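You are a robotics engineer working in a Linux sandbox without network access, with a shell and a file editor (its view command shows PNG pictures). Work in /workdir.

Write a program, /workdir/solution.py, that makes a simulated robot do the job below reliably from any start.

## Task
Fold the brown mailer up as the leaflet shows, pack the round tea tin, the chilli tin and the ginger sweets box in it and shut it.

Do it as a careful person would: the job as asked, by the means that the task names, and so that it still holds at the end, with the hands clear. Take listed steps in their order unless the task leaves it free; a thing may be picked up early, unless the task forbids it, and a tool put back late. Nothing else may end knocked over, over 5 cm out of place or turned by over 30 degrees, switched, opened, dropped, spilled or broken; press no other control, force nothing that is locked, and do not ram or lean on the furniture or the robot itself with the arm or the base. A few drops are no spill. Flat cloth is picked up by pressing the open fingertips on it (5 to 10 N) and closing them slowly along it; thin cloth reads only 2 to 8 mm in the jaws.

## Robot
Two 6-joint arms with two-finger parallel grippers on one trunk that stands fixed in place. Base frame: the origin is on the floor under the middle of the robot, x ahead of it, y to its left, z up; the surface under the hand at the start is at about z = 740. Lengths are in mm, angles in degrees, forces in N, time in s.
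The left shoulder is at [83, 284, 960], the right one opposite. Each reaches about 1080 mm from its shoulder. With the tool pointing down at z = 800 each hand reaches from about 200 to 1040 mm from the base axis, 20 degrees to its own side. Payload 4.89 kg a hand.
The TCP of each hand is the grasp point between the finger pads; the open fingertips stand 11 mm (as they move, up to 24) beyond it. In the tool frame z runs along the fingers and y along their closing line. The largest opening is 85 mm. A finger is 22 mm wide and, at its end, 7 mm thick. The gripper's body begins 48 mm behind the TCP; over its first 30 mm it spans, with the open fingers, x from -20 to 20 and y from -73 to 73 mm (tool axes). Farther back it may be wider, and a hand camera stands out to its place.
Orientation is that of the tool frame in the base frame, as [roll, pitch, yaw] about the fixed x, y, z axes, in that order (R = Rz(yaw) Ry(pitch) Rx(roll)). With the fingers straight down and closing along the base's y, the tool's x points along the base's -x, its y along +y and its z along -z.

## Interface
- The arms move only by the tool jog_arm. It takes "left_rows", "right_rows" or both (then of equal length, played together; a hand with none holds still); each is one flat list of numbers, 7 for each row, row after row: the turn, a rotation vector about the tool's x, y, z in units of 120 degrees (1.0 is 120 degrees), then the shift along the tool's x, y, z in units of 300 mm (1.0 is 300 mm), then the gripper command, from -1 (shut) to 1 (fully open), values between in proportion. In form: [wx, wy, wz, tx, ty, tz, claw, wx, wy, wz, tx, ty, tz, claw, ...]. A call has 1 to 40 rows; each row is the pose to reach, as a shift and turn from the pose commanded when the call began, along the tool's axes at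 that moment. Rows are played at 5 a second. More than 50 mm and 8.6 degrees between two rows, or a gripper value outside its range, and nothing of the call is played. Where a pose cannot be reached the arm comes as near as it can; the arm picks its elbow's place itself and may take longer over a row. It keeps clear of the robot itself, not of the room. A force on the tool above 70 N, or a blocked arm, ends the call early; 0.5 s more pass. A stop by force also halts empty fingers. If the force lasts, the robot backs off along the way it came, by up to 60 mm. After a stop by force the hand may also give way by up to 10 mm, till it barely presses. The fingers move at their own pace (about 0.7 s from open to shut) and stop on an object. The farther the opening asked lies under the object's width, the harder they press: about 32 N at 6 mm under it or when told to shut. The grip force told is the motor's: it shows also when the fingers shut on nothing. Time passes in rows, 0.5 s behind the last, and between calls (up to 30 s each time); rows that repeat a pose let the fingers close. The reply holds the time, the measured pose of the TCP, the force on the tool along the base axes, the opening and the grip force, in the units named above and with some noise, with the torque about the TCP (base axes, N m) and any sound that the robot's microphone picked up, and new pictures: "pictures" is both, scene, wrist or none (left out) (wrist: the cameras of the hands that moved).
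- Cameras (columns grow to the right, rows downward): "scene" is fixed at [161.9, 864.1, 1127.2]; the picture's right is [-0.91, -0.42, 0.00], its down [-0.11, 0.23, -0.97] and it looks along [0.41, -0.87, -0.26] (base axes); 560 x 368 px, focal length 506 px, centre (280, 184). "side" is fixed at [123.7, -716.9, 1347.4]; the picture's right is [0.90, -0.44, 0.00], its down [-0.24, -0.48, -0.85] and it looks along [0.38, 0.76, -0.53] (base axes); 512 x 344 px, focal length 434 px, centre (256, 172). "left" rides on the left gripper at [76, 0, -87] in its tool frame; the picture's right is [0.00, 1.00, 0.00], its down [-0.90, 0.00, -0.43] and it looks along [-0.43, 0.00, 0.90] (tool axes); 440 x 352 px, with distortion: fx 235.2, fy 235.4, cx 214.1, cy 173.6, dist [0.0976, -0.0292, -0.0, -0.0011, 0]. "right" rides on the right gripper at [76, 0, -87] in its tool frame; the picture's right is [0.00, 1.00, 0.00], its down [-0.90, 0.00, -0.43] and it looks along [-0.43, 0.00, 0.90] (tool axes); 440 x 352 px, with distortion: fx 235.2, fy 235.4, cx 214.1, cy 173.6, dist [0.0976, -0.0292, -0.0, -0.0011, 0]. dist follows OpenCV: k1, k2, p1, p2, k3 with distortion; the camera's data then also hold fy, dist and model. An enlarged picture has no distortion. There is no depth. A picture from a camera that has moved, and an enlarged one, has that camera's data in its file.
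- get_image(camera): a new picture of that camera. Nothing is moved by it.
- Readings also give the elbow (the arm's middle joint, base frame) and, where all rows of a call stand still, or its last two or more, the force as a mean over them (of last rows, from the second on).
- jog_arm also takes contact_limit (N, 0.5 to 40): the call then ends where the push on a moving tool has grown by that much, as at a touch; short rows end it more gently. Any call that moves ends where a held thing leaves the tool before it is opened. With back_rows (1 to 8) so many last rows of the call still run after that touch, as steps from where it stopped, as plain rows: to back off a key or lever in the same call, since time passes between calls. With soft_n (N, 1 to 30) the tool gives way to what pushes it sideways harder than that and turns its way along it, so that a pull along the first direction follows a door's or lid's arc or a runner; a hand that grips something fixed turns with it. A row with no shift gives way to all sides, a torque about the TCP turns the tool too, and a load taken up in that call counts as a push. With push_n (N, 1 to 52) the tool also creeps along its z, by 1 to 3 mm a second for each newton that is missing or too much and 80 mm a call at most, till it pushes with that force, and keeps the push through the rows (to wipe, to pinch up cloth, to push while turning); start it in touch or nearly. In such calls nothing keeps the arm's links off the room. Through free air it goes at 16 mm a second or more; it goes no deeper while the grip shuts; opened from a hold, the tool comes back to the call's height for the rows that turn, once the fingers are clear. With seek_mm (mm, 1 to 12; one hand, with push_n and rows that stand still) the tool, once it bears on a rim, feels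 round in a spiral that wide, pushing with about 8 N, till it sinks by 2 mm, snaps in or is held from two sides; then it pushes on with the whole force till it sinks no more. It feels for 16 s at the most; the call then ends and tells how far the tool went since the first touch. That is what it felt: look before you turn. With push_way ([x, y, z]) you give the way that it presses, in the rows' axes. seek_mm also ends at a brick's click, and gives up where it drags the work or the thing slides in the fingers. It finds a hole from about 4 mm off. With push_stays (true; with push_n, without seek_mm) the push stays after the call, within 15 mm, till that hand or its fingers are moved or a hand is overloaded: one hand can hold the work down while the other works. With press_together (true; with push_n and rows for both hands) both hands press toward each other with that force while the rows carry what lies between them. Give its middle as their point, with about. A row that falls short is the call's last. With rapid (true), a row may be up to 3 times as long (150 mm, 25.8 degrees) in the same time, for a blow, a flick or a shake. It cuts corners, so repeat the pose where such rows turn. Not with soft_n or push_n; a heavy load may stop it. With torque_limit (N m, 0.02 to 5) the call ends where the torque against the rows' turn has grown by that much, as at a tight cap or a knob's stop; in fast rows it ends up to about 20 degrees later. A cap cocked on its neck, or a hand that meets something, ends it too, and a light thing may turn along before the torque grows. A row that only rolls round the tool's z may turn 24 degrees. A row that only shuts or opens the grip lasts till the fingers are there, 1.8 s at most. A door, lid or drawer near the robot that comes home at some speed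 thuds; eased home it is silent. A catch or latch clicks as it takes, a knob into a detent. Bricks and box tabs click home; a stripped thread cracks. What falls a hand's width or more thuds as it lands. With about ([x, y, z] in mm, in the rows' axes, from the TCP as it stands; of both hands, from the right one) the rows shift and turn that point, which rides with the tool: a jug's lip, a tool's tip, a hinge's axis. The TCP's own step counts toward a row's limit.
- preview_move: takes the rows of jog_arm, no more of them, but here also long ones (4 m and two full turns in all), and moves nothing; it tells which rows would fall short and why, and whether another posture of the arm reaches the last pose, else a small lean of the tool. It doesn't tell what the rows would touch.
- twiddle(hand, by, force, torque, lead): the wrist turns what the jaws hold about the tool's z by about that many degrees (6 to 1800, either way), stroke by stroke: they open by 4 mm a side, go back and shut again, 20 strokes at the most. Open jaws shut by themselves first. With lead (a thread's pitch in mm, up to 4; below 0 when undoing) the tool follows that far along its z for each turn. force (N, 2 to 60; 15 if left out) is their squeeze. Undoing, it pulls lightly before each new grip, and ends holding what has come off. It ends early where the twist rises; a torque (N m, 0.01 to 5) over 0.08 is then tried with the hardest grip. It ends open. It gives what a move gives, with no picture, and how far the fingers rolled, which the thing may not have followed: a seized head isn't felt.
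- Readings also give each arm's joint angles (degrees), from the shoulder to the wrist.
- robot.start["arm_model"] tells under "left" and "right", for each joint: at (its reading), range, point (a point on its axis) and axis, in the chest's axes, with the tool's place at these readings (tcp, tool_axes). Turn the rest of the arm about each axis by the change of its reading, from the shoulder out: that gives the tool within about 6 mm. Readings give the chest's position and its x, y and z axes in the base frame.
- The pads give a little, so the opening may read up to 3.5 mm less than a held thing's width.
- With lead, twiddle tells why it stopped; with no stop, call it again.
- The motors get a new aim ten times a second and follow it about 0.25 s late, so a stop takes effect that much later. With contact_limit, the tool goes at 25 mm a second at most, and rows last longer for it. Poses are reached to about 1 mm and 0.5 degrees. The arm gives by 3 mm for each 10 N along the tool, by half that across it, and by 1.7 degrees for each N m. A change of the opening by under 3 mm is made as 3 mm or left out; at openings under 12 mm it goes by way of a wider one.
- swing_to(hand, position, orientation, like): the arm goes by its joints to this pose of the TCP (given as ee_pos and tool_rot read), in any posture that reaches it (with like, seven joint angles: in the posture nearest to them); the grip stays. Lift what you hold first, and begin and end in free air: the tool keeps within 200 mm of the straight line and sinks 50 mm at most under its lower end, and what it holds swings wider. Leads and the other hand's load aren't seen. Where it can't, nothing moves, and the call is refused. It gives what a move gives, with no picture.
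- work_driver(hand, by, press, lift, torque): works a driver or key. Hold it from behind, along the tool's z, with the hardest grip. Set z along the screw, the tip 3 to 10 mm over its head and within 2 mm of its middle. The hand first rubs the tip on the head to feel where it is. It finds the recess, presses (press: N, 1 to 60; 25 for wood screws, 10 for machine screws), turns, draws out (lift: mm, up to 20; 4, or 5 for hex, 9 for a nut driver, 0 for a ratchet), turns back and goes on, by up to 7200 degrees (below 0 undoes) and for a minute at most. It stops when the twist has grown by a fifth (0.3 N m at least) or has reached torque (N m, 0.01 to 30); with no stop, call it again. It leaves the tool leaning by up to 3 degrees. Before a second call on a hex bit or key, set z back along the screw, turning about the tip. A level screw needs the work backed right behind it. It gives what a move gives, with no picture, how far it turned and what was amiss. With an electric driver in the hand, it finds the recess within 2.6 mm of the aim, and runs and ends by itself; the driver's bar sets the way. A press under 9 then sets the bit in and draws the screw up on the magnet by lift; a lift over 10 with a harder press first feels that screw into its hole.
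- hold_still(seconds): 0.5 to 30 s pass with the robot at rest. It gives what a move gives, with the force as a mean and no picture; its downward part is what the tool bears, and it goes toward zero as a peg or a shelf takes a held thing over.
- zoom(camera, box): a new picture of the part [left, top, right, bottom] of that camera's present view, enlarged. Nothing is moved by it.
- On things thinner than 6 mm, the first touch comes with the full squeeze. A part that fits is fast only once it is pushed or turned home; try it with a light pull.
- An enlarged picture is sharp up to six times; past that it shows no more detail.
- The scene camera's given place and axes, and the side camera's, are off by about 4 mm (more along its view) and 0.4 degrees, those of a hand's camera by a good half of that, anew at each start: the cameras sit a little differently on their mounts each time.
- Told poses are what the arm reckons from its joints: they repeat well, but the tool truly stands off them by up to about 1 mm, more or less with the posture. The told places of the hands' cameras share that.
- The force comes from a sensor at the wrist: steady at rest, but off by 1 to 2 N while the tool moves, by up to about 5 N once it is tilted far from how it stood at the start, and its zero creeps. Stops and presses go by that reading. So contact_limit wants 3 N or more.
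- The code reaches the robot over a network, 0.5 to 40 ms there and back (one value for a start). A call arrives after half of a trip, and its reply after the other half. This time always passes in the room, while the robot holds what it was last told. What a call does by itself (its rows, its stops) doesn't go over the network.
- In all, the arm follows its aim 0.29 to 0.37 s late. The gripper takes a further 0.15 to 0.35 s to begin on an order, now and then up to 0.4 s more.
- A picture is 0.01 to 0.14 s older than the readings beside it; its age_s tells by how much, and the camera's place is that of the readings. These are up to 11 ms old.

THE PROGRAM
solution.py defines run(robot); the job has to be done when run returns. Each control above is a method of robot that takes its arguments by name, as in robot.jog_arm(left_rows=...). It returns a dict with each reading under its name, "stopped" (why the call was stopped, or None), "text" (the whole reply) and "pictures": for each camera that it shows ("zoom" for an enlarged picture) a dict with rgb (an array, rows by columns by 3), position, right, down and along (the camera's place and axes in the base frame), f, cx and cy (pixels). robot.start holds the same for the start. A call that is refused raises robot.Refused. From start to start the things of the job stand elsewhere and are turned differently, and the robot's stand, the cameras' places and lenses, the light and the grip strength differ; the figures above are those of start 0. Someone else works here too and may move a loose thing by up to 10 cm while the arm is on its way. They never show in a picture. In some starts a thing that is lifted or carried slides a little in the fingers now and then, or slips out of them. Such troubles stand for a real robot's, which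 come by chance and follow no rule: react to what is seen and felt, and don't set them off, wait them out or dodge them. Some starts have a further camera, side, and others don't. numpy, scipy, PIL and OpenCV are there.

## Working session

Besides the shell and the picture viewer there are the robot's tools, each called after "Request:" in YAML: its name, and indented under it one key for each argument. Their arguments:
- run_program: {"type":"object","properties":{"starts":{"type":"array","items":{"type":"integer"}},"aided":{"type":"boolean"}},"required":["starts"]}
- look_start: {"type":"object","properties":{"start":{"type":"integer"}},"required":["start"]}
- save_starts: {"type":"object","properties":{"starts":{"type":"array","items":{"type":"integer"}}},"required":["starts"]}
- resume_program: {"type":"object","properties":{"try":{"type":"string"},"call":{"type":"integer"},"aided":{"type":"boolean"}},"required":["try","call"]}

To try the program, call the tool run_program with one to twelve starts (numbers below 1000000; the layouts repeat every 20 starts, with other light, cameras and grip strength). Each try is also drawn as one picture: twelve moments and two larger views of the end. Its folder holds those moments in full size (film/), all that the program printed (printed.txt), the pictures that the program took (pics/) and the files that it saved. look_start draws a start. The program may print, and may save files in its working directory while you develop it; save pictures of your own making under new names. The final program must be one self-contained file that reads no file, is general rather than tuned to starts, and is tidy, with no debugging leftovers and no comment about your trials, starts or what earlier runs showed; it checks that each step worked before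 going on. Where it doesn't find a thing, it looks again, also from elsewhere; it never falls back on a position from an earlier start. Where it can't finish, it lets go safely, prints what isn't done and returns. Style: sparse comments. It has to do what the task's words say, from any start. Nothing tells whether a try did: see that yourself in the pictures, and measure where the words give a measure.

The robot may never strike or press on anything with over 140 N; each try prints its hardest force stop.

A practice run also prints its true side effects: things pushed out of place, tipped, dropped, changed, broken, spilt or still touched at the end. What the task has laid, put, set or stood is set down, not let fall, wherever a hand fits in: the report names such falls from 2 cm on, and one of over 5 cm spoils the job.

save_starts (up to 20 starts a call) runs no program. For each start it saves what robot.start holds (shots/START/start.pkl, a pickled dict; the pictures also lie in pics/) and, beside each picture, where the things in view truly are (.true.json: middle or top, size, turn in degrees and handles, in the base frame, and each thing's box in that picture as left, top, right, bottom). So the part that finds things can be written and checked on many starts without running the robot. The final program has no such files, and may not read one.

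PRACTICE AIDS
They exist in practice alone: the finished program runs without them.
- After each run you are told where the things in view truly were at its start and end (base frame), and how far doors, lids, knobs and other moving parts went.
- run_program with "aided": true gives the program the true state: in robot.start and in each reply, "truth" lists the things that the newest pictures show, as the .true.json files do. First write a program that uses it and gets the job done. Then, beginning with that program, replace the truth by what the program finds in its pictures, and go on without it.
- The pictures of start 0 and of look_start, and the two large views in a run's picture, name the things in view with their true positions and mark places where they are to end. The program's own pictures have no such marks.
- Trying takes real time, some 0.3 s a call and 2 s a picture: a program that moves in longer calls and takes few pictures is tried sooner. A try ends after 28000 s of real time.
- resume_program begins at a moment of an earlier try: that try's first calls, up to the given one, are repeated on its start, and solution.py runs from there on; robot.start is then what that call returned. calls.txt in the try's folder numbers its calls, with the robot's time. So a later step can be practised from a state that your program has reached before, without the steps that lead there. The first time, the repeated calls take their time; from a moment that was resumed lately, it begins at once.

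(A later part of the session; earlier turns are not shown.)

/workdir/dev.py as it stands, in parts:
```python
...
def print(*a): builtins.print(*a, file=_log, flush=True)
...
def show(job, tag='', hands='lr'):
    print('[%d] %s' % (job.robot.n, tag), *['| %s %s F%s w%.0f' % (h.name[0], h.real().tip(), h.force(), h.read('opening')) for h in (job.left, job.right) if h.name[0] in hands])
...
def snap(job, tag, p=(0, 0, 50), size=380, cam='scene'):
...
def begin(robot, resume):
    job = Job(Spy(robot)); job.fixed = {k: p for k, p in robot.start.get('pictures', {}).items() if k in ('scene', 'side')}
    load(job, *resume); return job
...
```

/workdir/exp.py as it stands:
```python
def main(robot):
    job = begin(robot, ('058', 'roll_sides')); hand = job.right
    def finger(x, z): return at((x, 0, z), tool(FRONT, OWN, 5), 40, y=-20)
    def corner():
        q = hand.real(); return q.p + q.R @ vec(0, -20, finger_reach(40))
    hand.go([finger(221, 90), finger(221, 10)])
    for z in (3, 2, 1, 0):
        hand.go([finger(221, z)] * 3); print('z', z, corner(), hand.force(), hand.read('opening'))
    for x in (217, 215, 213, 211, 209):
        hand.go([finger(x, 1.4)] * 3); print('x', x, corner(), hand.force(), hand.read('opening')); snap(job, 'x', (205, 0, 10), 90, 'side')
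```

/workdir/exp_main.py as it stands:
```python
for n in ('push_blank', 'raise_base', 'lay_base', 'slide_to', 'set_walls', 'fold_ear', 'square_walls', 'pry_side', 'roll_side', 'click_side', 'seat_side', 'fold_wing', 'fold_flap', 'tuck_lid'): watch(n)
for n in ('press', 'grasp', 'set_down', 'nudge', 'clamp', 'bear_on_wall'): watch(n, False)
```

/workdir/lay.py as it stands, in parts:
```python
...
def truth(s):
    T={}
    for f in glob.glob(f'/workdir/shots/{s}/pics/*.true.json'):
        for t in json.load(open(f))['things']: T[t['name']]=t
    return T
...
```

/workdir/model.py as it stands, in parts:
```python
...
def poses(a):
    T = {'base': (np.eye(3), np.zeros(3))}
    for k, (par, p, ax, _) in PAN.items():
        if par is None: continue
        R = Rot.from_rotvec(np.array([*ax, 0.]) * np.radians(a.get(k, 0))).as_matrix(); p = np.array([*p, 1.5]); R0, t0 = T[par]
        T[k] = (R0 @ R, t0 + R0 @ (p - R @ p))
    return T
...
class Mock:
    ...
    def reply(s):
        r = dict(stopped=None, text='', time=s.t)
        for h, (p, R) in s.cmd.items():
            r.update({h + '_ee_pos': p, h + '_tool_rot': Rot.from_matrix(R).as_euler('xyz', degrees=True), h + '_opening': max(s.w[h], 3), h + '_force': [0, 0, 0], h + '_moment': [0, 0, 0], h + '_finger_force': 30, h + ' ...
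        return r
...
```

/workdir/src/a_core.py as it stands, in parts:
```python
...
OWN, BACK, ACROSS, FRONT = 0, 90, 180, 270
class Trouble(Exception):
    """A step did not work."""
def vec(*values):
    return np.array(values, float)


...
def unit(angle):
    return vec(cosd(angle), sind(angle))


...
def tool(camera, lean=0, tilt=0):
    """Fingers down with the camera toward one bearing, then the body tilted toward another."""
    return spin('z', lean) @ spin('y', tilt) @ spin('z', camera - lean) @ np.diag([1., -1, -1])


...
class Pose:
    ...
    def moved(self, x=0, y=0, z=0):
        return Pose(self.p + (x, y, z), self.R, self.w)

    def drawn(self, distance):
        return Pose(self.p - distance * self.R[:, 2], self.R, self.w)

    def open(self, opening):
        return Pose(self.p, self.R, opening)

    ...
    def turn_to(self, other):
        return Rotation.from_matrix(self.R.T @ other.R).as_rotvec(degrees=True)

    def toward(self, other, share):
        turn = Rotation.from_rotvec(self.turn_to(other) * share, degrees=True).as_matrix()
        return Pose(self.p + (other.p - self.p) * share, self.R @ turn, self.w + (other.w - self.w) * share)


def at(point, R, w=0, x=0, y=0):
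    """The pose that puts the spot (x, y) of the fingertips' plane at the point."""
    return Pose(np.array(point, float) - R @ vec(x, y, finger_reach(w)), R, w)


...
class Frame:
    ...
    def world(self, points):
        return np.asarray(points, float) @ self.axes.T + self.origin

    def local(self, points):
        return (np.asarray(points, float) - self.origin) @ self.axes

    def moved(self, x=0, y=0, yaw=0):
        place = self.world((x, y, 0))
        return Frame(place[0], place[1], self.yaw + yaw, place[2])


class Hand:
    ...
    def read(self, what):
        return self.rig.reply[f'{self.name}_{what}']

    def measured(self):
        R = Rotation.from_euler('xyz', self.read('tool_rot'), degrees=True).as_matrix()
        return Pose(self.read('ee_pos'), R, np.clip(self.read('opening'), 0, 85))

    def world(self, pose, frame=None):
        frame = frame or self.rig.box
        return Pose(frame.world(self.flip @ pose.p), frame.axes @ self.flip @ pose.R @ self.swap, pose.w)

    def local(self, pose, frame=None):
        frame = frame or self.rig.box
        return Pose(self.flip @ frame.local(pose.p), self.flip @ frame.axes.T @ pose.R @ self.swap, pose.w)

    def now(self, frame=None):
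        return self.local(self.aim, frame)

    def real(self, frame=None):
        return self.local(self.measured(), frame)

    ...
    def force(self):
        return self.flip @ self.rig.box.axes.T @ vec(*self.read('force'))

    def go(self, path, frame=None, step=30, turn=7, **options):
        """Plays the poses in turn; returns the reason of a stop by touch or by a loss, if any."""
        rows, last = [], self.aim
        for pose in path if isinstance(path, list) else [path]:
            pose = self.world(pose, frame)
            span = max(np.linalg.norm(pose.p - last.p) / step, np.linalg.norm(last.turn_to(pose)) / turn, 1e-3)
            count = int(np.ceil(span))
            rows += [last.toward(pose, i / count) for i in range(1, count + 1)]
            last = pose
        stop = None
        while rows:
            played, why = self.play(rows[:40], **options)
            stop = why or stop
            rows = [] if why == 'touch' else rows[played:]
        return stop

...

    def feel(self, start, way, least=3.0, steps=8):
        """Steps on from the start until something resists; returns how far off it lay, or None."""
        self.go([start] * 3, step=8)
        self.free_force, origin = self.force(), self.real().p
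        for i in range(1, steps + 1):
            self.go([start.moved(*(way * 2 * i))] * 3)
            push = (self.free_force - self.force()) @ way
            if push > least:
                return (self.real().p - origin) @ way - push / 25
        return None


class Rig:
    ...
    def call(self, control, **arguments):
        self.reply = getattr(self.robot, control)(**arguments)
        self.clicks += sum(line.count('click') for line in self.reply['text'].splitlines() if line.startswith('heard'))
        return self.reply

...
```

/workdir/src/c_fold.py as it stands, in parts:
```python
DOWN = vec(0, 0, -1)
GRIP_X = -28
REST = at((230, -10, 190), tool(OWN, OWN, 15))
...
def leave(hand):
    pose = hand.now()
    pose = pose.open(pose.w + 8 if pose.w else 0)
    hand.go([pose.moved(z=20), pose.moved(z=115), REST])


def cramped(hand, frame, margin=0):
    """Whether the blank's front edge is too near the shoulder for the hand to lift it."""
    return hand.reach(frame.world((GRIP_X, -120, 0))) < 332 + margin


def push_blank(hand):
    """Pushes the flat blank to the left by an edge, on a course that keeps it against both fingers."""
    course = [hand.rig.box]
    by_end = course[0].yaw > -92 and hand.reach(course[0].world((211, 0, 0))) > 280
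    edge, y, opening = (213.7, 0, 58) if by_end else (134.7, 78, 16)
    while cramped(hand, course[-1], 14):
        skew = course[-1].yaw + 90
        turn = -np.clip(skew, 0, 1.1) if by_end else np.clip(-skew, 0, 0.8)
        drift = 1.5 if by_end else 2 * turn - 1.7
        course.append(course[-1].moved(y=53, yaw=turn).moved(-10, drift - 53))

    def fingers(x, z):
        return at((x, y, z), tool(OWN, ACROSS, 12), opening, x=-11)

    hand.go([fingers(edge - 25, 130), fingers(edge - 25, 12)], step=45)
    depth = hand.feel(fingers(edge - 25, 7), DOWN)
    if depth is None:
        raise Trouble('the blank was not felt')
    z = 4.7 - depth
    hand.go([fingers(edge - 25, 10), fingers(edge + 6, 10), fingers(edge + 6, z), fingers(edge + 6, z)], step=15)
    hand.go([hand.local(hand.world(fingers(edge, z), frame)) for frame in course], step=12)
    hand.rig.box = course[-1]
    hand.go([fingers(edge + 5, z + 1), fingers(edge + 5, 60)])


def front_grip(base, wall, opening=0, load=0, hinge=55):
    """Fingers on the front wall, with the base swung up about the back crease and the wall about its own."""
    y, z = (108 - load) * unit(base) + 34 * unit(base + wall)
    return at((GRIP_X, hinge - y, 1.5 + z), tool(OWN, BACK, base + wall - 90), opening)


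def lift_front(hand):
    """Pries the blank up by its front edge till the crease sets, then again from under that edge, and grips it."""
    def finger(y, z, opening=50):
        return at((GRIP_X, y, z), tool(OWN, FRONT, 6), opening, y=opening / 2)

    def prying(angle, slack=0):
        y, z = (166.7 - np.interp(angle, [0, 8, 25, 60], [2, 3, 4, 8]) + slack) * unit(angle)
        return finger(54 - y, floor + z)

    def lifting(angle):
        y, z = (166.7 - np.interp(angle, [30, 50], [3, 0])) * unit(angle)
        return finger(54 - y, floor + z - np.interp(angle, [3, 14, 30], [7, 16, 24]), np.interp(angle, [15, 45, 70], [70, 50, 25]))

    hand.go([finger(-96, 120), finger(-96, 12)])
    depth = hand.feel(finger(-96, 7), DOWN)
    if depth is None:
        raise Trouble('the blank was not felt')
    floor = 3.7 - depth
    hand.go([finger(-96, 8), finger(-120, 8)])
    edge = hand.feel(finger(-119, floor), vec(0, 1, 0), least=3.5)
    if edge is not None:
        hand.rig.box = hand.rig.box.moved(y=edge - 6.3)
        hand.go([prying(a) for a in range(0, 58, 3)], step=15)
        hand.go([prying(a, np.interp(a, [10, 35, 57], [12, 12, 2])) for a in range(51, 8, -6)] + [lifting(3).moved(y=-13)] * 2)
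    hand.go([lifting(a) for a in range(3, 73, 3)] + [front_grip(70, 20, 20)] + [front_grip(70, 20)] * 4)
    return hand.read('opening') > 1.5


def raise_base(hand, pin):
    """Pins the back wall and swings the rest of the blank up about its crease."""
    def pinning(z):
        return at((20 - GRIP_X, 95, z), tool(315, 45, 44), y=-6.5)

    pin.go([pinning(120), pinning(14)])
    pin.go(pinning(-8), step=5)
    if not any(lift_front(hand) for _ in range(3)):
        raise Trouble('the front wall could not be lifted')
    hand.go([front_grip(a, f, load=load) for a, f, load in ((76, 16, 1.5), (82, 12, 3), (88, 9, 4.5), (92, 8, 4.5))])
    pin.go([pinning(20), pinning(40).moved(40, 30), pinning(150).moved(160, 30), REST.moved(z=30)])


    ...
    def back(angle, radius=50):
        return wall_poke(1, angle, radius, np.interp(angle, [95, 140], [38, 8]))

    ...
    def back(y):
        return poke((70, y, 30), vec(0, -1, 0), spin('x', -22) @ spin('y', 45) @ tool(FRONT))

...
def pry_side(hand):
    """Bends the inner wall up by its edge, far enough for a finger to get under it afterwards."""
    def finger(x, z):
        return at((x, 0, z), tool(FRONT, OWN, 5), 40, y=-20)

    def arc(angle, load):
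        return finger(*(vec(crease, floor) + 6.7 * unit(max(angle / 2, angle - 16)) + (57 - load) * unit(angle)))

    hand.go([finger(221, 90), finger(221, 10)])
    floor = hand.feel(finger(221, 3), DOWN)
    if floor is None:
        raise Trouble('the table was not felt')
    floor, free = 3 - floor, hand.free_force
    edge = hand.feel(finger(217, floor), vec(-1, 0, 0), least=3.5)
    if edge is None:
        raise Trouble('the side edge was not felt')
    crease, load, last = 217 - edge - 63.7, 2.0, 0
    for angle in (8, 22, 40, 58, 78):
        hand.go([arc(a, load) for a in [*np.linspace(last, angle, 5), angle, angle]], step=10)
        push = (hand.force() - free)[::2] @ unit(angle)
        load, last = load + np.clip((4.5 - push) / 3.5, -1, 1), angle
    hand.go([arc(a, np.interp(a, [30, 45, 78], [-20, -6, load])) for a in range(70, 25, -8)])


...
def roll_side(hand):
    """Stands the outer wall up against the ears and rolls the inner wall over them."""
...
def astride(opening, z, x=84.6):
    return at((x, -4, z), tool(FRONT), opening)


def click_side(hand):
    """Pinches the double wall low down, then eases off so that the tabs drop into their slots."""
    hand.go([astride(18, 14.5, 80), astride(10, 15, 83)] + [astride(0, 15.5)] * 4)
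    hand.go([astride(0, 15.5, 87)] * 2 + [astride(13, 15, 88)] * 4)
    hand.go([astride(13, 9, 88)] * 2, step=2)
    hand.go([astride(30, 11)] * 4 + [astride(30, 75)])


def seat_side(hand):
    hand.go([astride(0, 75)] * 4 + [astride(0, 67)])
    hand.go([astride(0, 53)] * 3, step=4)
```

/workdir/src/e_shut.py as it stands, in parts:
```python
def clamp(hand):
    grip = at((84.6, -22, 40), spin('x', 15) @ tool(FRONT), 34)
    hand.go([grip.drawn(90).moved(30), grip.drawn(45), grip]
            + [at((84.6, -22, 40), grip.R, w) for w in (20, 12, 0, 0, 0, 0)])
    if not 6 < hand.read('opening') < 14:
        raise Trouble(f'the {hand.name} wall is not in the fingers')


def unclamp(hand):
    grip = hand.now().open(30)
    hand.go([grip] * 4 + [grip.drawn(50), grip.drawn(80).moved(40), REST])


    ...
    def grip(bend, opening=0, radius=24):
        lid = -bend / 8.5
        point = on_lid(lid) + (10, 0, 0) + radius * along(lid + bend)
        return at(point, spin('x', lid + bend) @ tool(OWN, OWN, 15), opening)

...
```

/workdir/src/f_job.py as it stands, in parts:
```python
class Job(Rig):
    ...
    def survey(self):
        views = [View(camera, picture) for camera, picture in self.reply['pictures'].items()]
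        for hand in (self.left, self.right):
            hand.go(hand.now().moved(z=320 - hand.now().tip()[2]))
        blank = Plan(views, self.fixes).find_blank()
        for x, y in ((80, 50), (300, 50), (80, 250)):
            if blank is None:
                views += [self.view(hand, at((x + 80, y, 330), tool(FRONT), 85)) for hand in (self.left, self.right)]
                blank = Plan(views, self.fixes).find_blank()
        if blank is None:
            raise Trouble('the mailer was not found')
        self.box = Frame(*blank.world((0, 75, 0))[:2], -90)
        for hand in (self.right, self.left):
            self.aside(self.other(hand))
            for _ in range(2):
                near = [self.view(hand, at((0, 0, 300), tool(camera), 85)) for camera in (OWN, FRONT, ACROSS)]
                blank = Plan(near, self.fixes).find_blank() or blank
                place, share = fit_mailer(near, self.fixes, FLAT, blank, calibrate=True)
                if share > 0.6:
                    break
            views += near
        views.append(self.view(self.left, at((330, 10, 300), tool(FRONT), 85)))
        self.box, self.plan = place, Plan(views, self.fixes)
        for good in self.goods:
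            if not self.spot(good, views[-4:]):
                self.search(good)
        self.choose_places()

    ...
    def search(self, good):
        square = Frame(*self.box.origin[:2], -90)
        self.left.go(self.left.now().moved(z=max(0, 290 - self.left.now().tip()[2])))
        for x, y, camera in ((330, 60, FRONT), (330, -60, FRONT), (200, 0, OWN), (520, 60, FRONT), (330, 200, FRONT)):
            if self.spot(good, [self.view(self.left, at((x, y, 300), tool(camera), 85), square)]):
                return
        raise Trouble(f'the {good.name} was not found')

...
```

```bash
cd /workdir && ./L; ./M 3 0.6
```

```text
/workdir/runs/060_start16
z 3 [221.5 -0.2 3.2] [0.5 -0.0 -0.3] 39.6
z 2 [221.6 0.3 2.0] [0.4 0.1 0.0] 39.6
z 1 [221.4 0.1 1.2] [0.3 0.1 0.1] 39.6
z 0 [221.3 -0.1 0.5] [0.0 0.3 0.7] 40.0
x 217 [217.0 -0.0 1.0] [0.3 0.2 -0.3] 39.6
   <159 x> 
x 215 [215.0 -0.2 1.3] [0.5 -0.0 -0.6] 39.6
   <161 x> 
x 213 [213.3 0.0 0.8] [0.9 -0.2 0.0] 40.0
   <163 x> 
x 211 [212.5 0.0 1.2] [5.5 0.5 -0.5] 40.7
   <165 x> 
x 209 [211.9 -0.0 1.6] [9.3 -0.7 -0.2] 41.6
   <167 x> 
```

View /workdir/v/m.png

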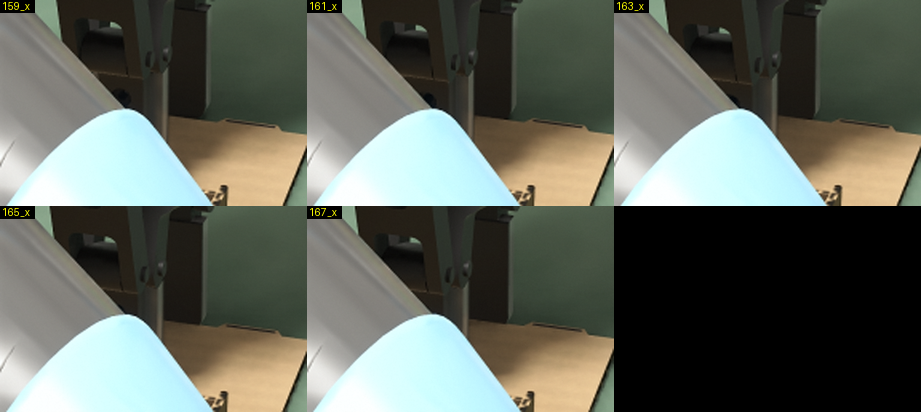

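```bash
cd /workdir && python3 - <<'EOF'
p='src/a_core.py'; s=open(p).read()
s=s.replace("self.free_force, origin = self.force(), self.real().p","self.free_force = self.force()").replace("(self.real().p - origin) @ way","(self.real().p - start.p) @ way")
open(p,'w').write(s)
p='src/c_fold.py'; s=open(p).read()
s=s.replace('''def cramped(''','''def feel_floor(hand, finger, place):
    """The height at which the finger just bears on the table, as felt on the card. finger(place, z) is its pose."""
    hand.go([finger(place, 100), finger(place, 12)], step=45)
    depth = hand.feel(finger(place, 7), DOWN)
    if depth is None:
        raise Trouble('the blank was not felt')
    return 3.8 - depth


def feel_edge(hand, finger, edge):
    """Feels for the edge that should lie at that place. Returns the floor's height and the edge's place, or None."""
    floor, inward = feel_floor(hand, finger, edge - 17), finger(0, 0).p - finger(1, 0).p
    for start in (edge + 7, edge + 11):
        hand.go([hand.now().moved(z=4), finger(start + 1, 8)])
        gap = hand.feel(finger(start, floor), inward, least=3.5)
        if gap is not None:
            return floor, start - gap
        floor -= 0.6
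    hand.go(hand.now().moved(z=8))
    return floor + 1.2, None


def cramped(''')
s=s.replace('''    hand.go([fingers(edge - 25, 130), fingers(edge - 25, 12)], step=45)
    depth = hand.feel(fingers(edge - 25, 7), DOWN)
    if depth is None:
        raise Trouble('the blank was not felt')
    z = 4.7 - depth
''','''    z = feel_floor(hand, fingers, edge - 25) + 0.7
''')
a=s.index('def lift_front'); b=s.index('def raise_base')
s=s[:a]+'''def lift_front(hand):
    """Pries the blank up by its front edge till the crease sets, then again from under that edge, and grips it."""
    def finger(y, z, opening=50):
        return at((GRIP_X, 54 - y, z), tool(OWN, FRONT, 6), opening, y=opening / 2)

    def prying(angle, slack=0):
        y, z = (166.7 - np.interp(angle, [0, 8, 25, 60], [2, 3, 4, 8]) + slack) * unit(angle)
        return finger(y, floor + z)

    def lifting(angle):
        y, z = (166.7 - np.interp(angle, [30, 50], [3, 0])) * unit(angle)
        return finger(y, floor + z - np.interp(angle, [3, 14, 30], [7, 16, 24]), np.interp(angle, [15, 45, 70], [70, 50, 25]))

    floor, edge = feel_edge(hand, finger, 166.7)
    if edge is not None:
        hand.rig.box = hand.rig.box.moved(y=166.7 - edge)
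        hand.go([prying(a) for a in range(0, 58, 3)], step=15)
        hand.go([prying(a, np.interp(a, [10, 35, 57], [12, 12, 2])) for a in range(51, 8, -6)])
    hand.go([lifting(3).moved(y=-13)] * 2 + [lifting(a) for a in range(3, 73, 3)] + [front_grip(70, 20, 20)] + [front_grip(70, 20)] * 4)
    return hand.read('opening') > 1.5


'''+s[b:]
s=s.replace('''    hand.go([finger(221, 90), finger(221, 10)])
    floor = hand.feel(finger(221, 3), DOWN)
    if floor is None:
        raise Trouble('the table was not felt')
    floor, free = 3 - floor, hand.free_force
    edge = hand.feel(finger(217, floor), vec(-1, 0, 0), least=3.5)
    if edge is None:
        raise Trouble('the side edge was not felt')
    crease, load, last = 217 - edge - 63.7, 2.0, 0
''','''    floor, edge = feel_edge(hand, finger, 211)
    if edge is None:
        raise Trouble('the side edge was not felt')
    crease, load, last = edge - 63.7, 2.0, 0
''').replace("(hand.force() - free)","(hand.force() - free)")
s=s.replace("    floor, edge = feel_edge(hand, finger, 211)\n","    hand.go([finger(194, 100)] * 2)\n    free = hand.force()\n    floor, edge = feel_edge(hand, finger, 211)\n")
open(p,'w').write(s)
p='src/a_core.py'; s=open(p).read()
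s=s.replace("self.free_force","free")
open(p,'w').write(s)
EOF
cat exp_main.py > exp.py; echo "def main(robot): play(robot, 'roll_sides', None, ('058', 'roll_sides'))" >> exp.py
```

```text
(no output)
```

Request:
resume_program:
  try: "058_start16"
  call: 152
  aided: true

```text
start 16: the program ran to its end; ended at 533 s after 58 calls; force stops 1, the hardest at 70 N; side effects: parcel right roll is still touched; parcel left side is still touched; parcel left inner is still touched; picture: runs/061_start16/film.png
truly, at the start (base frame, mm): brown mailer middle [359.0, -289.0, 741.0], turned -71.0 degrees; round tea tin middle [299.0, -29.0, 751.0], turned 169.0 degrees; brown mailer inside top [362.0, -288.0, 743.0], turned -71.0 degrees; chilli tin middle [398.0, 8.0, 752.0], turned -73.0 degrees; ginger sweets box middle [502.0, -30.0, 750.0], turned 119.0 degrees; mailer leaflet middle [750.0, -261.0, 873.0], turned -96.0 degrees; brown mailer tuck flap middle [590.0, -212.0, 741.0], turned to -0.0 degrees (shut 90.0, open 0.0); brown mailer left lid wing middle [485.0, -143.0, 741.0], turned to 0.0 degrees (shut 90.0, open 0.0); brown mailer right back ear middle [471.0, -366.0, 741.0], turned to 0.0 degrees (shut 90.0, open 0.0); brown mailer right inner wall middle [417.0, -463.0, 741.0], turned to 0.0 degrees (shut 90.0, open 0.0); brown mailer right lid wing middle [547.0, -330.0, 741.0], turned to 0.0 degrees (shut 90.0, open 0.0); brown mailer right wall top middle [407.0, -432.0, 741.0], turned to 0.0 degrees (shut 90.0, open 0.0); brown mailer right outer wall middle [396.0, -401.0, 741.0], turned to -0.0 degrees (shut 90.0, open 0.0); brown mailer lid middle [516.0, -237.0, 741.0], turned to -0.0 degrees (shut 90.0, open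 0.0); brown mailer back wall middle [438.0, -263.0, 741.0], turned to -0.0 degrees (shut 90.0, open 0.0); brown mailer right front ear middle [315.0, -418.0, 741.0], turned to -0.0 degrees (shut 90.0, open 0.0)
truly, at the end (base frame, mm): brown mailer middle [480.0, -146.0, 742.0], turned -86.0 degrees; round tea tin middle [451.0, 180.0, 751.0], turned 168.0 degrees; brown mailer inside top [484.0, -146.0, 743.0], turned -86.0 degrees; chilli tin middle [370.0, 170.0, 752.0], turned -73.0 degrees; ginger sweets box middle [641.0, 90.0, 750.0], turned -180.0 degrees; brown mailer left inner wall middle [474.0, -65.0, 774.0], turned to 110.5 degrees (shut 90.0, open 0.0); brown mailer left outer wall middle [473.0, -58.0, 771.0], turned to 90.0 degrees (shut 90.0, open 0.0); brown mailer left wall top middle [473.0, -62.0, 802.0], turned to 69.6 degrees (shut 90.0, open 0.0); brown mailer left front ear middle [442.0, -64.0, 770.0], turned to 89.5 degrees (shut 90.0, open 0.0); brown mailer right wall top middle [486.0, -231.0, 800.0], turned to 94.3 degrees (shut 90.0, open 0.0); brown mailer left back ear middle [504.0, -59.0, 770.0], turned to 89.5 degrees (shut 90.0, open 0.0); brown mailer right inner wall middle [486.0, -228.0, 771.0], turned to 85.0 degrees (shut 90.0, open 0.0); brown mailer right outer wall middle [487.0, -235.0, 771.0], turned to 89.5 degrees (shut 90.0, open 0.0); brown mailer right front ear middle [455.0, -234.0, 770.0], turned to 89.5 degrees (shut 90.0, open 0.0); brown mailer right lid wing middle [545.0, -240.0, 853.0], turned to 0.0 degrees (shut 90.0, open 0.0); brown mailer left lid wing middle [530.0, -44.0, 853.0], turned to 0.3 degrees (shut 90.0, open 0.0)
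truly, parts that move: brown mailer tuck flap turns from 90 (shut) to 0 (open) degrees: -0 at the start, -0 to 0.1 on the way, 0.1 at the end; brown mailer left lid wing turns from 90 (shut) to 0 (open) degrees: 0 at the start, 0 to 0.3 on the way, 0.3 at the end; brown mailer right back ear turns from 90 (shut) to 0 (open) degrees: 0 at the start, 0 to 93.1 on the way, 89.5 at the end; brown mailer right inner wall turns from 90 (shut) to 0 (open) degrees: 0 at the start, 0 to 109.6 on the way, 85 at the end; brown mailer right lid wing turns from 90 (shut) to 0 (open) degrees: 0 at the start, 0 to 0 on the way, 0 at the end; brown mailer right wall top turns from 90 (shut) to 0 (open) degrees: 0 at the start, 0 to 97.6 on the way, 94.3 at the end; brown mailer right outer wall turns from 90 (shut) to 0 (open) degrees: -0 at the start, -0 to 90.5 on the way, 89.5 at the end; brown mailer lid turns from 90 (shut) to 0 (open) degrees: -0 at the start, -0.5 to -0 on the way, -0.5 at the end
```

```bash
cd /workdir && ./L
```

```text
/workdir/runs/061_start16
-- roll_sides n=152 t=423
   feel [0.0 0.0 -1.0] 4.1
   feel [-1.0 0.0 0.0] 5.8
[170] pry_side r | r [202.1 -0.2 41.4] F[0.3 0.2 -0.9] w40
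   <171 pry_sider> Rinner 6, Rtop 29
[173] roll_side r | r [75.7 -3.6 17.0] F[6.3 0.1 3.9] w30
   <174 roll_sider> Rback ear 93, Rinner 56, Router 90, Rtop 98
[178] click_side r | r [85.0 -4.3 74.7] F[0.2 -0.1 -0.5] w30
   <179 click_sider> Rback ear 90, Rfront ear 90, Rinner 100, Rtop 79
  [181] ['heard: click, click']
[181] seat_side r | r [84.6 -4.3 61.0] F[-0.7 -7.5 22.6] w0
   <182 seat_sider> Rinner 86, Rtop 95
   feel [0.0 0.0 -1.0] 4.0
   feel [-1.0 0.0 0.0] 10.6
[203] pry_side l | l [196.0 0.2 41.4] F[-0.4 0.1 0.0] w40
   <204 pry_sidel> Linner 23, Ltop 6
[206] roll_side l | l [73.2 -3.1 15.7] F[-1.4 -0.5 1.3] w30
   <207 roll_sidel> box[3.0 3.5 -0.1 0.0], Linner 58, Louter 89, Ltop 98
  [208] ['stopped in row 4 (right hand): the force on the tool passed its limit at 70 N (the readings are from after the stop); the commanded pose is now the measured one']
80), astride(10, 15, 83)] + [astride(0, 15.5)] * 4)
    ~~~~~~~^^^^^^^^^^^^^^^^^^^^^^^^^^^^^^^^^^^^^^^^^^^^^^^^^^^^^^^^^^^^^^^^^^^^^^^
  File "sol.py", line 153, in go
    played, why = self.play(rows[:40], **options)
                  ~~~~~~~~~^^^^^^^^^^^^^^^^^^^^^^
  File "sol.py", line 176, in play
    raise Trouble(f'the {self.name} arm was stopped: {self.rig.reply["stopped"] or "out of reach"}')
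Trouble: the left arm was stopped: stopped in row 4 (right hand): the force on the tool passed its limit at 70 N (the readings are from after the stop); the commanded pose is now the measured one

[208] FAIL | l [81.1 -2.3 16.2] F[0.5 0.2 -1.4] w9 | r [83.8 -1.7 61.7] F[1.1 0.2 0.6] w0
   <209 fail> Linner 110, Ltop 70
   <210 fail> 
```

```bash
cd /workdir && python3 - <<'EOF'
p='src/a_core.py'; s=open(p).read()
a=s.index('        stop = None\n'); b=s.index('    def feel(')
s=s[:a]+'''        stops = []
        while rows:
            played, why = self.play(rows[:40], **options)
            stops += [why] if why else []
            if stops.count('force') > 1 or len(stops) > 6:
                raise Trouble(f'the {self.name} hand is blocked')
            rows = [] if why == 'touch' else rows[played:]
        return next((why for why in ('touch', 'loss') if why in stops), None)

    def play(self, poses, **options):
        """One call. Returns the count of rows done and why it stopped; the other hand gets its hold back."""
        rows = [np.r_[self.aim.turn_to(q) / 120, self.aim.R.T @ (q.p - self.aim.p) / 300, np.clip(q.w / 42.5 - 1, -1, 1)]
                for q in poses]
        text = self.rig.call('jog_arm', **{self.name + '_rows': np.ravel(rows).tolist()}, **options)['text']
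        self.aim, stopped = poses[-1], self.rig.reply['stopped']
        if not stopped and 'out of reach' not in text:
            if np.linalg.norm(self.read('force')) > 45:
                raise Trouble(f'the {self.name} hand met something hard')
            return len(poses), None
        other = self.rig.other(self)
        held = other.aim
        for hand in (self, other) if stopped else (self,):
            hand.aim = hand.measured().open(hand.aim.w)
        if 'contact_limit' in options and 'as was asked' in text:
            why = 'touch'
        elif 'held thing left' in text:
            why = 'loss'
        elif 'passed its limit' in text:
            why = 'force' if f'({self.name} hand)' in text else 'jolt'
        else:
            raise Trouble(f'the {self.name} arm was stopped: {stopped or "out of reach"}')
        if np.linalg.norm(held.p - other.aim.p) > 2:
            other.go([other.local(held)] * 2, step=8)
        row = re.search(r'in row (\\d+)', text)
        done = max(int(row.group(1)) - 1, 0) if row else 0
        self.aim = self.aim.open(poses[min(done, len(poses) - 1)].w)
        return done, why

'''+s[b:]
s=s.replace('''        rows, last = [], self.aim
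        for pose in path if isinstance(path, list) else [path]:
            pose = self.world(pose, frame)
            span = max(np.linalg.norm(pose.p - last.p) / step, np.linalg.norm(last.turn_to(pose)) / turn, 1e-3)
            count = int(np.ceil(span))
            rows += [last.toward(pose, i / count) for i in range(1, count + 1)]
            last = pose
        stops = []
        while rows:
''','''        rows, stops = [self.world(pose, frame) for pose in (path if isinstance(path, list) else [path])], []
        while rows:
            rows = self.aim.steps_through(rows, step, turn)
''')
s=s.replace('''

def at(point''','''
    def steps_through(self, poses, step, turn):
        rows = []
        for last, pose in zip([self] + poses, poses):
            span = max(np.linalg.norm(pose.p - last.p) / step, np.linalg.norm(last.turn_to(pose)) / turn)
            count = max(int(np.ceil(span - 1e-6)), 1)
            rows += [last.toward(pose, i / count) for i in range(1, count + 1)]
        return rows


def at(point''',1)
open(p,'w').write(s)
p='src/f_job.py'; s=open(p).read()
s=s.replace('''        for hand in (self.right, self.left):
            pry_side(hand)
            roll_side(hand)
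            click_side(hand)
            seat_side(hand)
            leave(self.left)
        leave(self.right)
''','''        self.lock_side(self.right)
        clamp(self.right)
        leave(self.left)
        self.lock_side(self.left)
        self.left.go(REST)
        unclamp(self.right)

    def lock_side(self, hand):
        pry_side(hand)
        roll_side(hand)
        heard = self.clicks
        for _ in range(3):
            click_side(hand)
            seat_side(hand)
            if self.clicks > heard:
                return
            hand.go([astride(40, 75)] * 3 + [astride(40, 14.5, 76)])
        raise Trouble(f'the {hand.name} wall did not click home')
''')
open(p,'w').write(s)
p='src/c_fold.py'; s=open(p).read()
s=s.replace('''    hand.go([astride(0, 53)] * 3, step=4)
''','''    hand.go([astride(0, 53)] * 3, step=4)
    hand.go([astride(0, 64), astride(0, 90)])
''')
open(p,'w').write(s)
p='src/e_shut.py'; s=open(p).read()
s=s.replace("hand.go([grip.drawn(90).moved(30), grip.drawn(45), grip]","hand.go([grip.drawn(70).moved(10), grip.drawn(45), grip]")
open(p,'w').write(s)
EOF
sed -n 150,200p src/a_core.py
```

```text
    def go(self, path, frame=None, step=30, turn=7, **options):
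        """Plays the poses in turn; returns the reason of a stop by touch or by a loss, if any."""
        rows, stops = [self.world(pose, frame) for pose in (path if isinstance(path, list) else [path])], []
        while rows:
            rows = self.aim.steps_through(rows, step, turn)
            played, why = self.play(rows[:40], **options)
            stops += [why] if why else []
            if stops.count('force') > 1 or len(stops) > 6:
                raise Trouble(f'the {self.name} hand is blocked')
            rows = [] if why == 'touch' else rows[played:]
        return next((why for why in ('touch', 'loss') if why in stops), None)

    def play(self, poses, **options):
        """One call. Returns the count of rows done and why it stopped; the other hand gets its hold back."""
        rows = [np.r_[self.aim.turn_to(q) / 120, self.aim.R.T @ (q.p - self.aim.p) / 300, np.clip(q.w / 42.5 - 1, -1, 1)]
                for q in poses]
        text = self.rig.call('jog_arm', **{self.name + '_rows': np.ravel(rows).tolist()}, **options)['text']
        self.aim, stopped = poses[-1], self.rig.reply['stopped']
        if not stopped and 'out of reach' not in text:
            if np.linalg.norm(self.read('force')) > 45:
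                raise Trouble(f'the {self.name} hand met something hard')
            return len(poses), None
        other = self.rig.other(self)
        held = other.aim
        for hand in (self, other) if stopped else (self,):
            hand.aim = hand.measured().open(hand.aim.w)
        if 'contact_limit' in options and 'as was asked' in text:
            why = 'touch'
        elif 'held thing left' in text:
            why = 'loss'
        elif 'passed its limit' in text:
            why = 'force' if f'({self.name} hand)' in text else 'jolt'
        else:
            raise Trouble(f'the {self.name} arm was stopped: {stopped or "out of reach"}')
        if np.linalg.norm(held.p - other.aim.p) > 2:
            other.go([other.local(held)] * 2, step=8)
        row = re.search(r'in row (\d+)', text)
        done = max(int(row.group(1)) - 1, 0) if row else 0
        self.aim = self.aim.open(poses[min(done, len(poses) - 1)].w)
        return done, why

    def feel(self, start, way, least=3.0, steps=8):
        """Steps on from the start until something resists; returns how far off it lay, or None."""
        self.go([start] * 3, step=8)
        free = self.force()
        for i in range(1, steps + 1):
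            self.go([start.moved(*(way * 2 * i))] * 3)
            push = (free - self.force()) @ way
            if push > least:
                return (self.real().p - start.p) @ way - push / 25
        return None
```

Request:
resume_program:
  try: "058_start16"
  call: 152
  aided: true

```text
start 16: the program ran to its end; ended at 628 s after 119 calls; force stops 0; side effects: pa tea was dropped, not set down; round tea tin was let fall 7 cm into its place; picture: runs/062_start16/film.png
truly, at the start (base frame, mm): brown mailer middle [359.0, -289.0, 741.0], turned -71.0 degrees; round tea tin middle [299.0, -29.0, 751.0], turned 169.0 degrees; brown mailer inside top [362.0, -288.0, 743.0], turned -71.0 degrees; chilli tin middle [398.0, 8.0, 752.0], turned -73.0 degrees; ginger sweets box middle [502.0, -30.0, 750.0], turned 119.0 degrees; mailer leaflet middle [750.0, -261.0, 873.0], turned -96.0 degrees; brown mailer tuck flap middle [590.0, -212.0, 741.0], turned to -0.0 degrees (shut 90.0, open 0.0); brown mailer left lid wing middle [485.0, -143.0, 741.0], turned to 0.0 degrees (shut 90.0, open 0.0); brown mailer right back ear middle [471.0, -366.0, 741.0], turned to 0.0 degrees (shut 90.0, open 0.0); brown mailer right inner wall middle [417.0, -463.0, 741.0], turned to 0.0 degrees (shut 90.0, open 0.0); brown mailer right lid wing middle [547.0, -330.0, 741.0], turned to 0.0 degrees (shut 90.0, open 0.0); brown mailer right wall top middle [407.0, -432.0, 741.0], turned to 0.0 degrees (shut 90.0, open 0.0); brown mailer right outer wall middle [396.0, -401.0, 741.0], turned to -0.0 degrees (shut 90.0, open 0.0); brown mailer lid middle [516.0, -237.0, 741.0], turned to -0.0 degrees (shut 90.0, open 0.0); brown mailer back wall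 middle [438.0, -263.0, 741.0], turned to -0.0 degrees (shut 90.0, open 0.0); brown mailer right front ear middle [315.0, -418.0, 741.0], turned to -0.0 degrees (shut 90.0, open 0.0)
truly, at the end (base frame, mm): brown mailer middle [480.0, -147.0, 741.0], turned -84.0 degrees; round tea tin middle [473.0, -6.0, 751.0], turned 176.0 degrees; brown mailer inside top [484.0, -147.0, 743.0], turned -84.0 degrees; chilli tin middle [370.0, 170.0, 752.0], turned -73.0 degrees; ginger sweets box middle [641.0, 90.0, 750.0], turned -180.0 degrees; brown mailer left lid wing middle [526.0, -44.0, 853.0], turned to 0.3 degrees (shut 90.0, open 0.0); brown mailer left wall top middle [472.0, -62.0, 801.0], turned to 87.8 degrees (shut 90.0, open 0.0); brown mailer left outer wall middle [472.0, -59.0, 771.0], turned to 89.5 degrees (shut 90.0, open 0.0); brown mailer left inner wall middle [472.0, -66.0, 772.0], turned to 91.5 degrees (shut 90.0, open 0.0); brown mailer left back ear middle [502.0, -59.0, 770.0], turned to 89.5 degrees (shut 90.0, open 0.0); brown mailer left front ear middle [441.0, -65.0, 770.0], turned to 89.5 degrees (shut 90.0, open 0.0); brown mailer lid middle [536.0, -142.0, 853.0], turned to -0.4 degrees (shut 90.0, open 0.0); brown mailer back wall middle [534.0, -142.0, 771.0], turned to 89.4 degrees (shut 90.0, open 0.0); brown mailer front wall middle [426.0, -152.0, 771.0], turned to 89.4 degrees (shut 90.0, open 0.0); brown mailer tuck flap middle [537.0, -141.0, 931.0], turned to 0.1 degrees (shut 90.0, open 0.0); brown mailer right lid wing middle [545.0, -240.0, 853.0], turned to 0.0 degrees (shut 90.0, open 0.0)
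truly, parts that move: brown mailer tuck flap turns from 90 (shut) to 0 (open) degrees: -0 at the start, -0 to 0.1 on the way, 0.1 at the end; brown mailer left lid wing turns from 90 (shut) to 0 (open) degrees: 0 at the start, 0 to 0.3 on the way, 0.3 at the end; brown mailer right back ear turns from 90 (shut) to 0 (open) degrees: 0 at the start, 0 to 92 on the way, 89.5 at the end; brown mailer right inner wall turns from 90 (shut) to 0 (open) degrees: 0 at the start, 0 to 100.6 on the way, 89 at the end; brown mailer right lid wing turns from 90 (shut) to 0 (open) degrees: 0 at the start, 0 to 0 on the way, 0 at the end; brown mailer right wall top turns from 90 (shut) to 0 (open) degrees: 0 at the start, 0 to 98.2 on the way, 90.3 at the end; brown mailer right outer wall turns from 90 (shut) to 0 (open) degrees: -0 at the start, -0.1 to 90.5 on the way, 89.5 at the end; brown mailer lid turns from 90 (shut) to 0 (open) degrees: -0 at the start, -0.5 to -0 on the way, -0.4 at the end
```

```bash
cd /workdir && ./L
```

```text
/workdir/runs/062_start16
-- roll_sides n=152 t=423
   feel [0.0 0.0 -1.0] 3.9
   feel [-1.0 0.0 0.0] 5.8
[170] pry_side r | r [201.9 -0.1 41.9] F[0.4 -0.3 -0.6] w40
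   <171 pry_sider> Rinner 4, Rtop 27
[173] roll_side r | r [76.5 -3.6 17.2] F[10.1 -0.2 5.5] w30
   <174 roll_sider> Rinner 56, Router 90, Rtop 98
  [175] ['stopped in row 2 (right hand): the held thing left the tool; the commanded pose is now the measured one']
  [177] ['heard: click, click']
[180] click_side r | r [83.4 -4.1 75.0] F[0.7 -0.3 -0.4] w30
   <181 click_sider> box[-1.1 1.8 -0.1 0.0], Rfront ear 90, Rinner 97, Rtop 82
[184] seat_side r | r [83.7 -3.4 89.5] F[0.3 0.2 0.1] w0
   <185 seat_sider> Rinner 88, Rtop 91
[186] clamp r | r [83.8 -21.9 39.7] F[0.6 -1.9 0.5] w10
   feel [0.0 0.0 -1.0] 3.9
   feel [-1.0 0.0 0.0] 6.7
[205] pry_side l | l [200.0 -0.4 41.2] F[-0.3 0.1 0.1] w40
   <206 pry_sidel> Linner 7, Ltop 24
  [208] ['stopped in row 29 (left hand): the held thing left the tool; the commanded pose is now the measured one']
[209] roll_side l | l [74.4 -4.3 16.7] F[0.4 -0.6 -0.6] w30
   <210 roll_sidel> Linner 54, Louter 90, Ltop 99
  [213] ['heard: click, click']
[214] click_side l | l [84.0 -3.6 76.2] F[0.3 -0.4 -0.6] w30
   <215 click_sidel> Linner 98, Ltop 81
[218] seat_side l | l [84.0 -3.4 91.0] F[-0.1 -0.3 -0.6] w0
   <219 seat_sidel> Linner 91, Ltop 88
-- pack n=221 t=560
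   fit (478.0,-140.2,-86.1) share 0.91 
   locate moved [-1.8 2.9] -0.2 box[0.8 -0.1 0.1 0.0], back 89
   spot round  (451.3,180.1,-90.7) err [0.3 0.1] 
[231] grasp l -> True | l [321.1 -4.4 10.3] F[-0.2 -0.5 0.4] w49
  [234] ['stopped in row 5 (left hand): the held thing left the tool; the commanded pose is now the measured one']
[236] set_down l | l [17.1 22.2 133.6] F[-0.0 -0.8 -0.6] w59
   spot round  (472.6,-7.2,-85.9) err [-0.4 -1.2] 
   spot round  (470.9,-6.9,-92.6) err [-2.1 -0.9] 
[245] grasp l -> False | l [133.9 0.9 94.1] F[-0.4 -0.7 -0.5] w69
   spot round  (471.8,-6.4,-92.5) err [-1.2 -0.4] 
[251] grasp l -> False | l [134.6 1.3 93.0] F[-0.3 -0.8 -0.3] w69
   spot round  (471.4,-6.3,-91.3) err [-1.6 -0.3] 
[257] grasp l -> False | l [134.5 1.1 93.3] F[-0.2 -0.7 -0.4] w69
   spot round  (473.7,-6.1,-94.8) err [0.7 -0.1] 
[263] grasp l -> False | l [133.6 3.8 93.4] F[-0.4 -0.4 -0.5] w69
   spot round  (472.3,-6.6,-86.8) err [-0.7 -0.6] 
[269] grasp l -> False | l [133.8 1.7 93.2] F[-0.0 -0.8 -0.4] w69
Traceback (most recent call last):
  File "dev.py", line 80, in play
    keep(job, step.__name__); print('-- %s n=%d t=%.0f' % (step.__name__, job.robot.n, job.reply['time'])); step()
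                                                                                                            ~~~~^^
  File "sol.py", line 1029, in pack
    self.pick(good)
    ~~~~~~~~~^^^^^^
  File "sol.py", line 942, in pick
    raise Trouble(f'the {good.name} could not be picked up')
Trouble: the round tea tin could not be picked up

[269] FAIL | l [133.8 1.7 93.2] F[-0.0 -0.8 -0.4] w69 | r [229.8 -10.5 250.9] F[-0.3 0.0 -1.2] w0
   <270 fail> box[6.9 1.5 2.1 0.0]
   <271 fail> 
```

```bash
cd /workdir && sed -n 228,238p runs/062*/calls.txt; cat > exp.py <<'EOF'
def main(robot):
    job = begin(robot, ('062', 'pack')); hand = job.left; job.box = Frame(478, -140.2, -86.1); good = job.tea
    hand.aim = hand.measured().open(39); job.right.aim = job.right.measured()
    spot = at((17, 23, good.height - 10), tool(FRONT, FRONT, 15), good.width).moved(z=80).open(39)
    def state(t):
        show(job, t, 'l'); snap(job, t, (-120, 0, 70), 300); print('    tea', job.box.local(job.robot.truth[good.name]['centre']), job.robot.truth[good.name].get('tilt'), hand.read('finger_force'))
    state('gate'); a = hand.now()
    for k in range(1, 7):
        hand.go(a.toward(spot, k / 6)); state('k%d' % k)
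EOF
```

```text
228 572.3 s get_image
229 573.5 s jog_arm
230 575.5 s jog_arm
231 577.5 s jog_arm
232 578.8 s jog_arm
233 580.5 s jog_arm
234 582.2 s jog_arm
235 583.3 s jog_arm
236 584.6 s jog_arm
237 586.5 s jog_arm
238 588.8 s jog_arm
```

Request:
resume_program:
  try: "062_start16"
  call: 233
  aided: true

```text
start 16: the program ran to its end; ended at 587 s after 13 calls; force stops 0; side effects: pa tea is still touched; picture: runs/063_start16/film.png
truly, at the start (base frame, mm): brown mailer middle [359.0, -289.0, 741.0], turned -71.0 degrees; round tea tin middle [299.0, -29.0, 751.0], turned 169.0 degrees; brown mailer inside top [362.0, -288.0, 743.0], turned -71.0 degrees; chilli tin middle [398.0, 8.0, 752.0], turned -73.0 degrees; ginger sweets box middle [502.0, -30.0, 750.0], turned 119.0 degrees; mailer leaflet middle [750.0, -261.0, 873.0], turned -96.0 degrees; brown mailer tuck flap middle [590.0, -212.0, 741.0], turned to -0.0 degrees (shut 90.0, open 0.0); brown mailer left lid wing middle [485.0, -143.0, 741.0], turned to 0.0 degrees (shut 90.0, open 0.0); brown mailer right back ear middle [471.0, -366.0, 741.0], turned to 0.0 degrees (shut 90.0, open 0.0); brown mailer right inner wall middle [417.0, -463.0, 741.0], turned to 0.0 degrees (shut 90.0, open 0.0); brown mailer right lid wing middle [547.0, -330.0, 741.0], turned to 0.0 degrees (shut 90.0, open 0.0); brown mailer right wall top middle [407.0, -432.0, 741.0], turned to 0.0 degrees (shut 90.0, open 0.0); brown mailer right outer wall middle [396.0, -401.0, 741.0], turned to -0.0 degrees (shut 90.0, open 0.0); brown mailer lid middle [516.0, -237.0, 741.0], turned to -0.0 degrees (shut 90.0, open 0.0); brown mailer back wall middle [438.0, -263.0, 741.0], turned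 to -0.0 degrees (shut 90.0, open 0.0); brown mailer right front ear middle [315.0, -418.0, 741.0], turned to -0.0 degrees (shut 90.0, open 0.0)
truly, at the end (base frame, mm): brown mailer middle [478.0, -141.0, 741.0], turned -86.0 degrees; round tea tin middle [500.0, -121.0, 832.0], turned 172.0 degrees; brown mailer inside top [482.0, -141.0, 743.0], turned -86.0 degrees; chilli tin middle [370.0, 170.0, 752.0], turned -73.0 degrees; ginger sweets box middle [641.0, 90.0, 750.0], turned -180.0 degrees; brown mailer lid middle [533.0, -137.0, 853.0], turned to -0.4 degrees (shut 90.0, open 0.0); brown mailer left wall top middle [471.0, -56.0, 801.0], turned to 87.9 degrees (shut 90.0, open 0.0); brown mailer left lid wing middle [526.0, -39.0, 853.0], turned to 0.3 degrees (shut 90.0, open 0.0); brown mailer back wall middle [532.0, -137.0, 771.0], turned to 89.3 degrees (shut 90.0, open 0.0); brown mailer tuck flap middle [535.0, -137.0, 931.0], turned to 0.1 degrees (shut 90.0, open 0.0); brown mailer left inner wall middle [472.0, -60.0, 772.0], turned to 91.4 degrees (shut 90.0, open 0.0); brown mailer left back ear middle [502.0, -54.0, 770.0], turned to 89.5 degrees (shut 90.0, open 0.0); brown mailer left outer wall middle [471.0, -53.0, 771.0], turned to 89.5 degrees (shut 90.0, open 0.0); brown mailer front wall middle [423.0, -145.0, 771.0], turned to 89.3 degrees (shut 90.0, open 0.0); brown mailer right wall top middle [484.0, -226.0, 801.0], turned to 90.3 degrees (shut 90.0, open 0.0); brown mailer left front ear middle [441.0, -59.0, 770.0], turned to 89.5 degrees (shut 90.0, open 0.0)
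truly, parts that move: brown mailer tuck flap turns from 90 (shut) to 0 (open) degrees: -0 at the start, -0 to 0.1 on the way, 0.1 at the end; brown mailer left lid wing turns from 90 (shut) to 0 (open) degrees: 0 at the start, 0 to 0.3 on the way, 0.3 at the end; brown mailer right back ear turns from 90 (shut) to 0 (open) degrees: 0 at the start, 0 to 92 on the way, 89.5 at the end; brown mailer right inner wall turns from 90 (shut) to 0 (open) degrees: 0 at the start, 0 to 100.6 on the way, 89 at the end; brown mailer right lid wing turns from 90 (shut) to 0 (open) degrees: 0 at the start, 0 to 0 on the way, 0 at the end; brown mailer right wall top turns from 90 (shut) to 0 (open) degrees: 0 at the start, 0 to 98.2 on the way, 90.3 at the end; brown mailer right outer wall turns from 90 (shut) to 0 (open) degrees: -0 at the start, -0.1 to 90.5 on the way, 89.5 at the end; brown mailer lid turns from 90 (shut) to 0 (open) degrees: -0 at the start, -0.5 to -0 on the way, -0.4 at the end
```

```bash
cd /workdir && ./L; ./M 4 0.5
```

```text
/workdir/runs/063_start16
[221] gate | l [189.6 -5.4 92.7] F[0.1 -0.7 -0.5] w49
   <222 gate> box[0.8 -0.1 0.1 0.0], back 89
    tea [-190.1 -6.1 93.0] 0 20.0
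[223] k1 | l [160.4 0.1 92.9] F[0.0 -0.7 -0.8] w49
   <224 k1> 
    tea [-160.6 -0.1 94.0] 0 20.4
[225] k2 | l [131.8 5.1 92.0] F[-0.2 -0.6 -1.0] w49
   <226 k2> 
    tea [-132.2 4.0 93.0] 0 20.6
[227] k3 | l [103.4 9.3 92.4] F[-0.1 -0.8 -0.8] w49
   <228 k3> 
    tea [-103.8 9.1 93.0] 0 20.3
[229] k4 | l [74.0 14.6 91.8] F[-0.4 -0.3 -0.9] w49
   <230 k4> 
    tea [-74.4 14.1 93.0] 0 20.5
[231] k5 | l [45.9 19.7 92.0] F[0.1 -0.8 -0.7] w49
   <232 k5> 
    tea [-46.0 19.2 93.0] 0 19.9
[233] k6 | l [16.8 24.0 91.4] F[0.0 -0.7 -0.9] w49
   <234 k6> 
    tea [-17.7 23.3 92.0] 0 20.7
```

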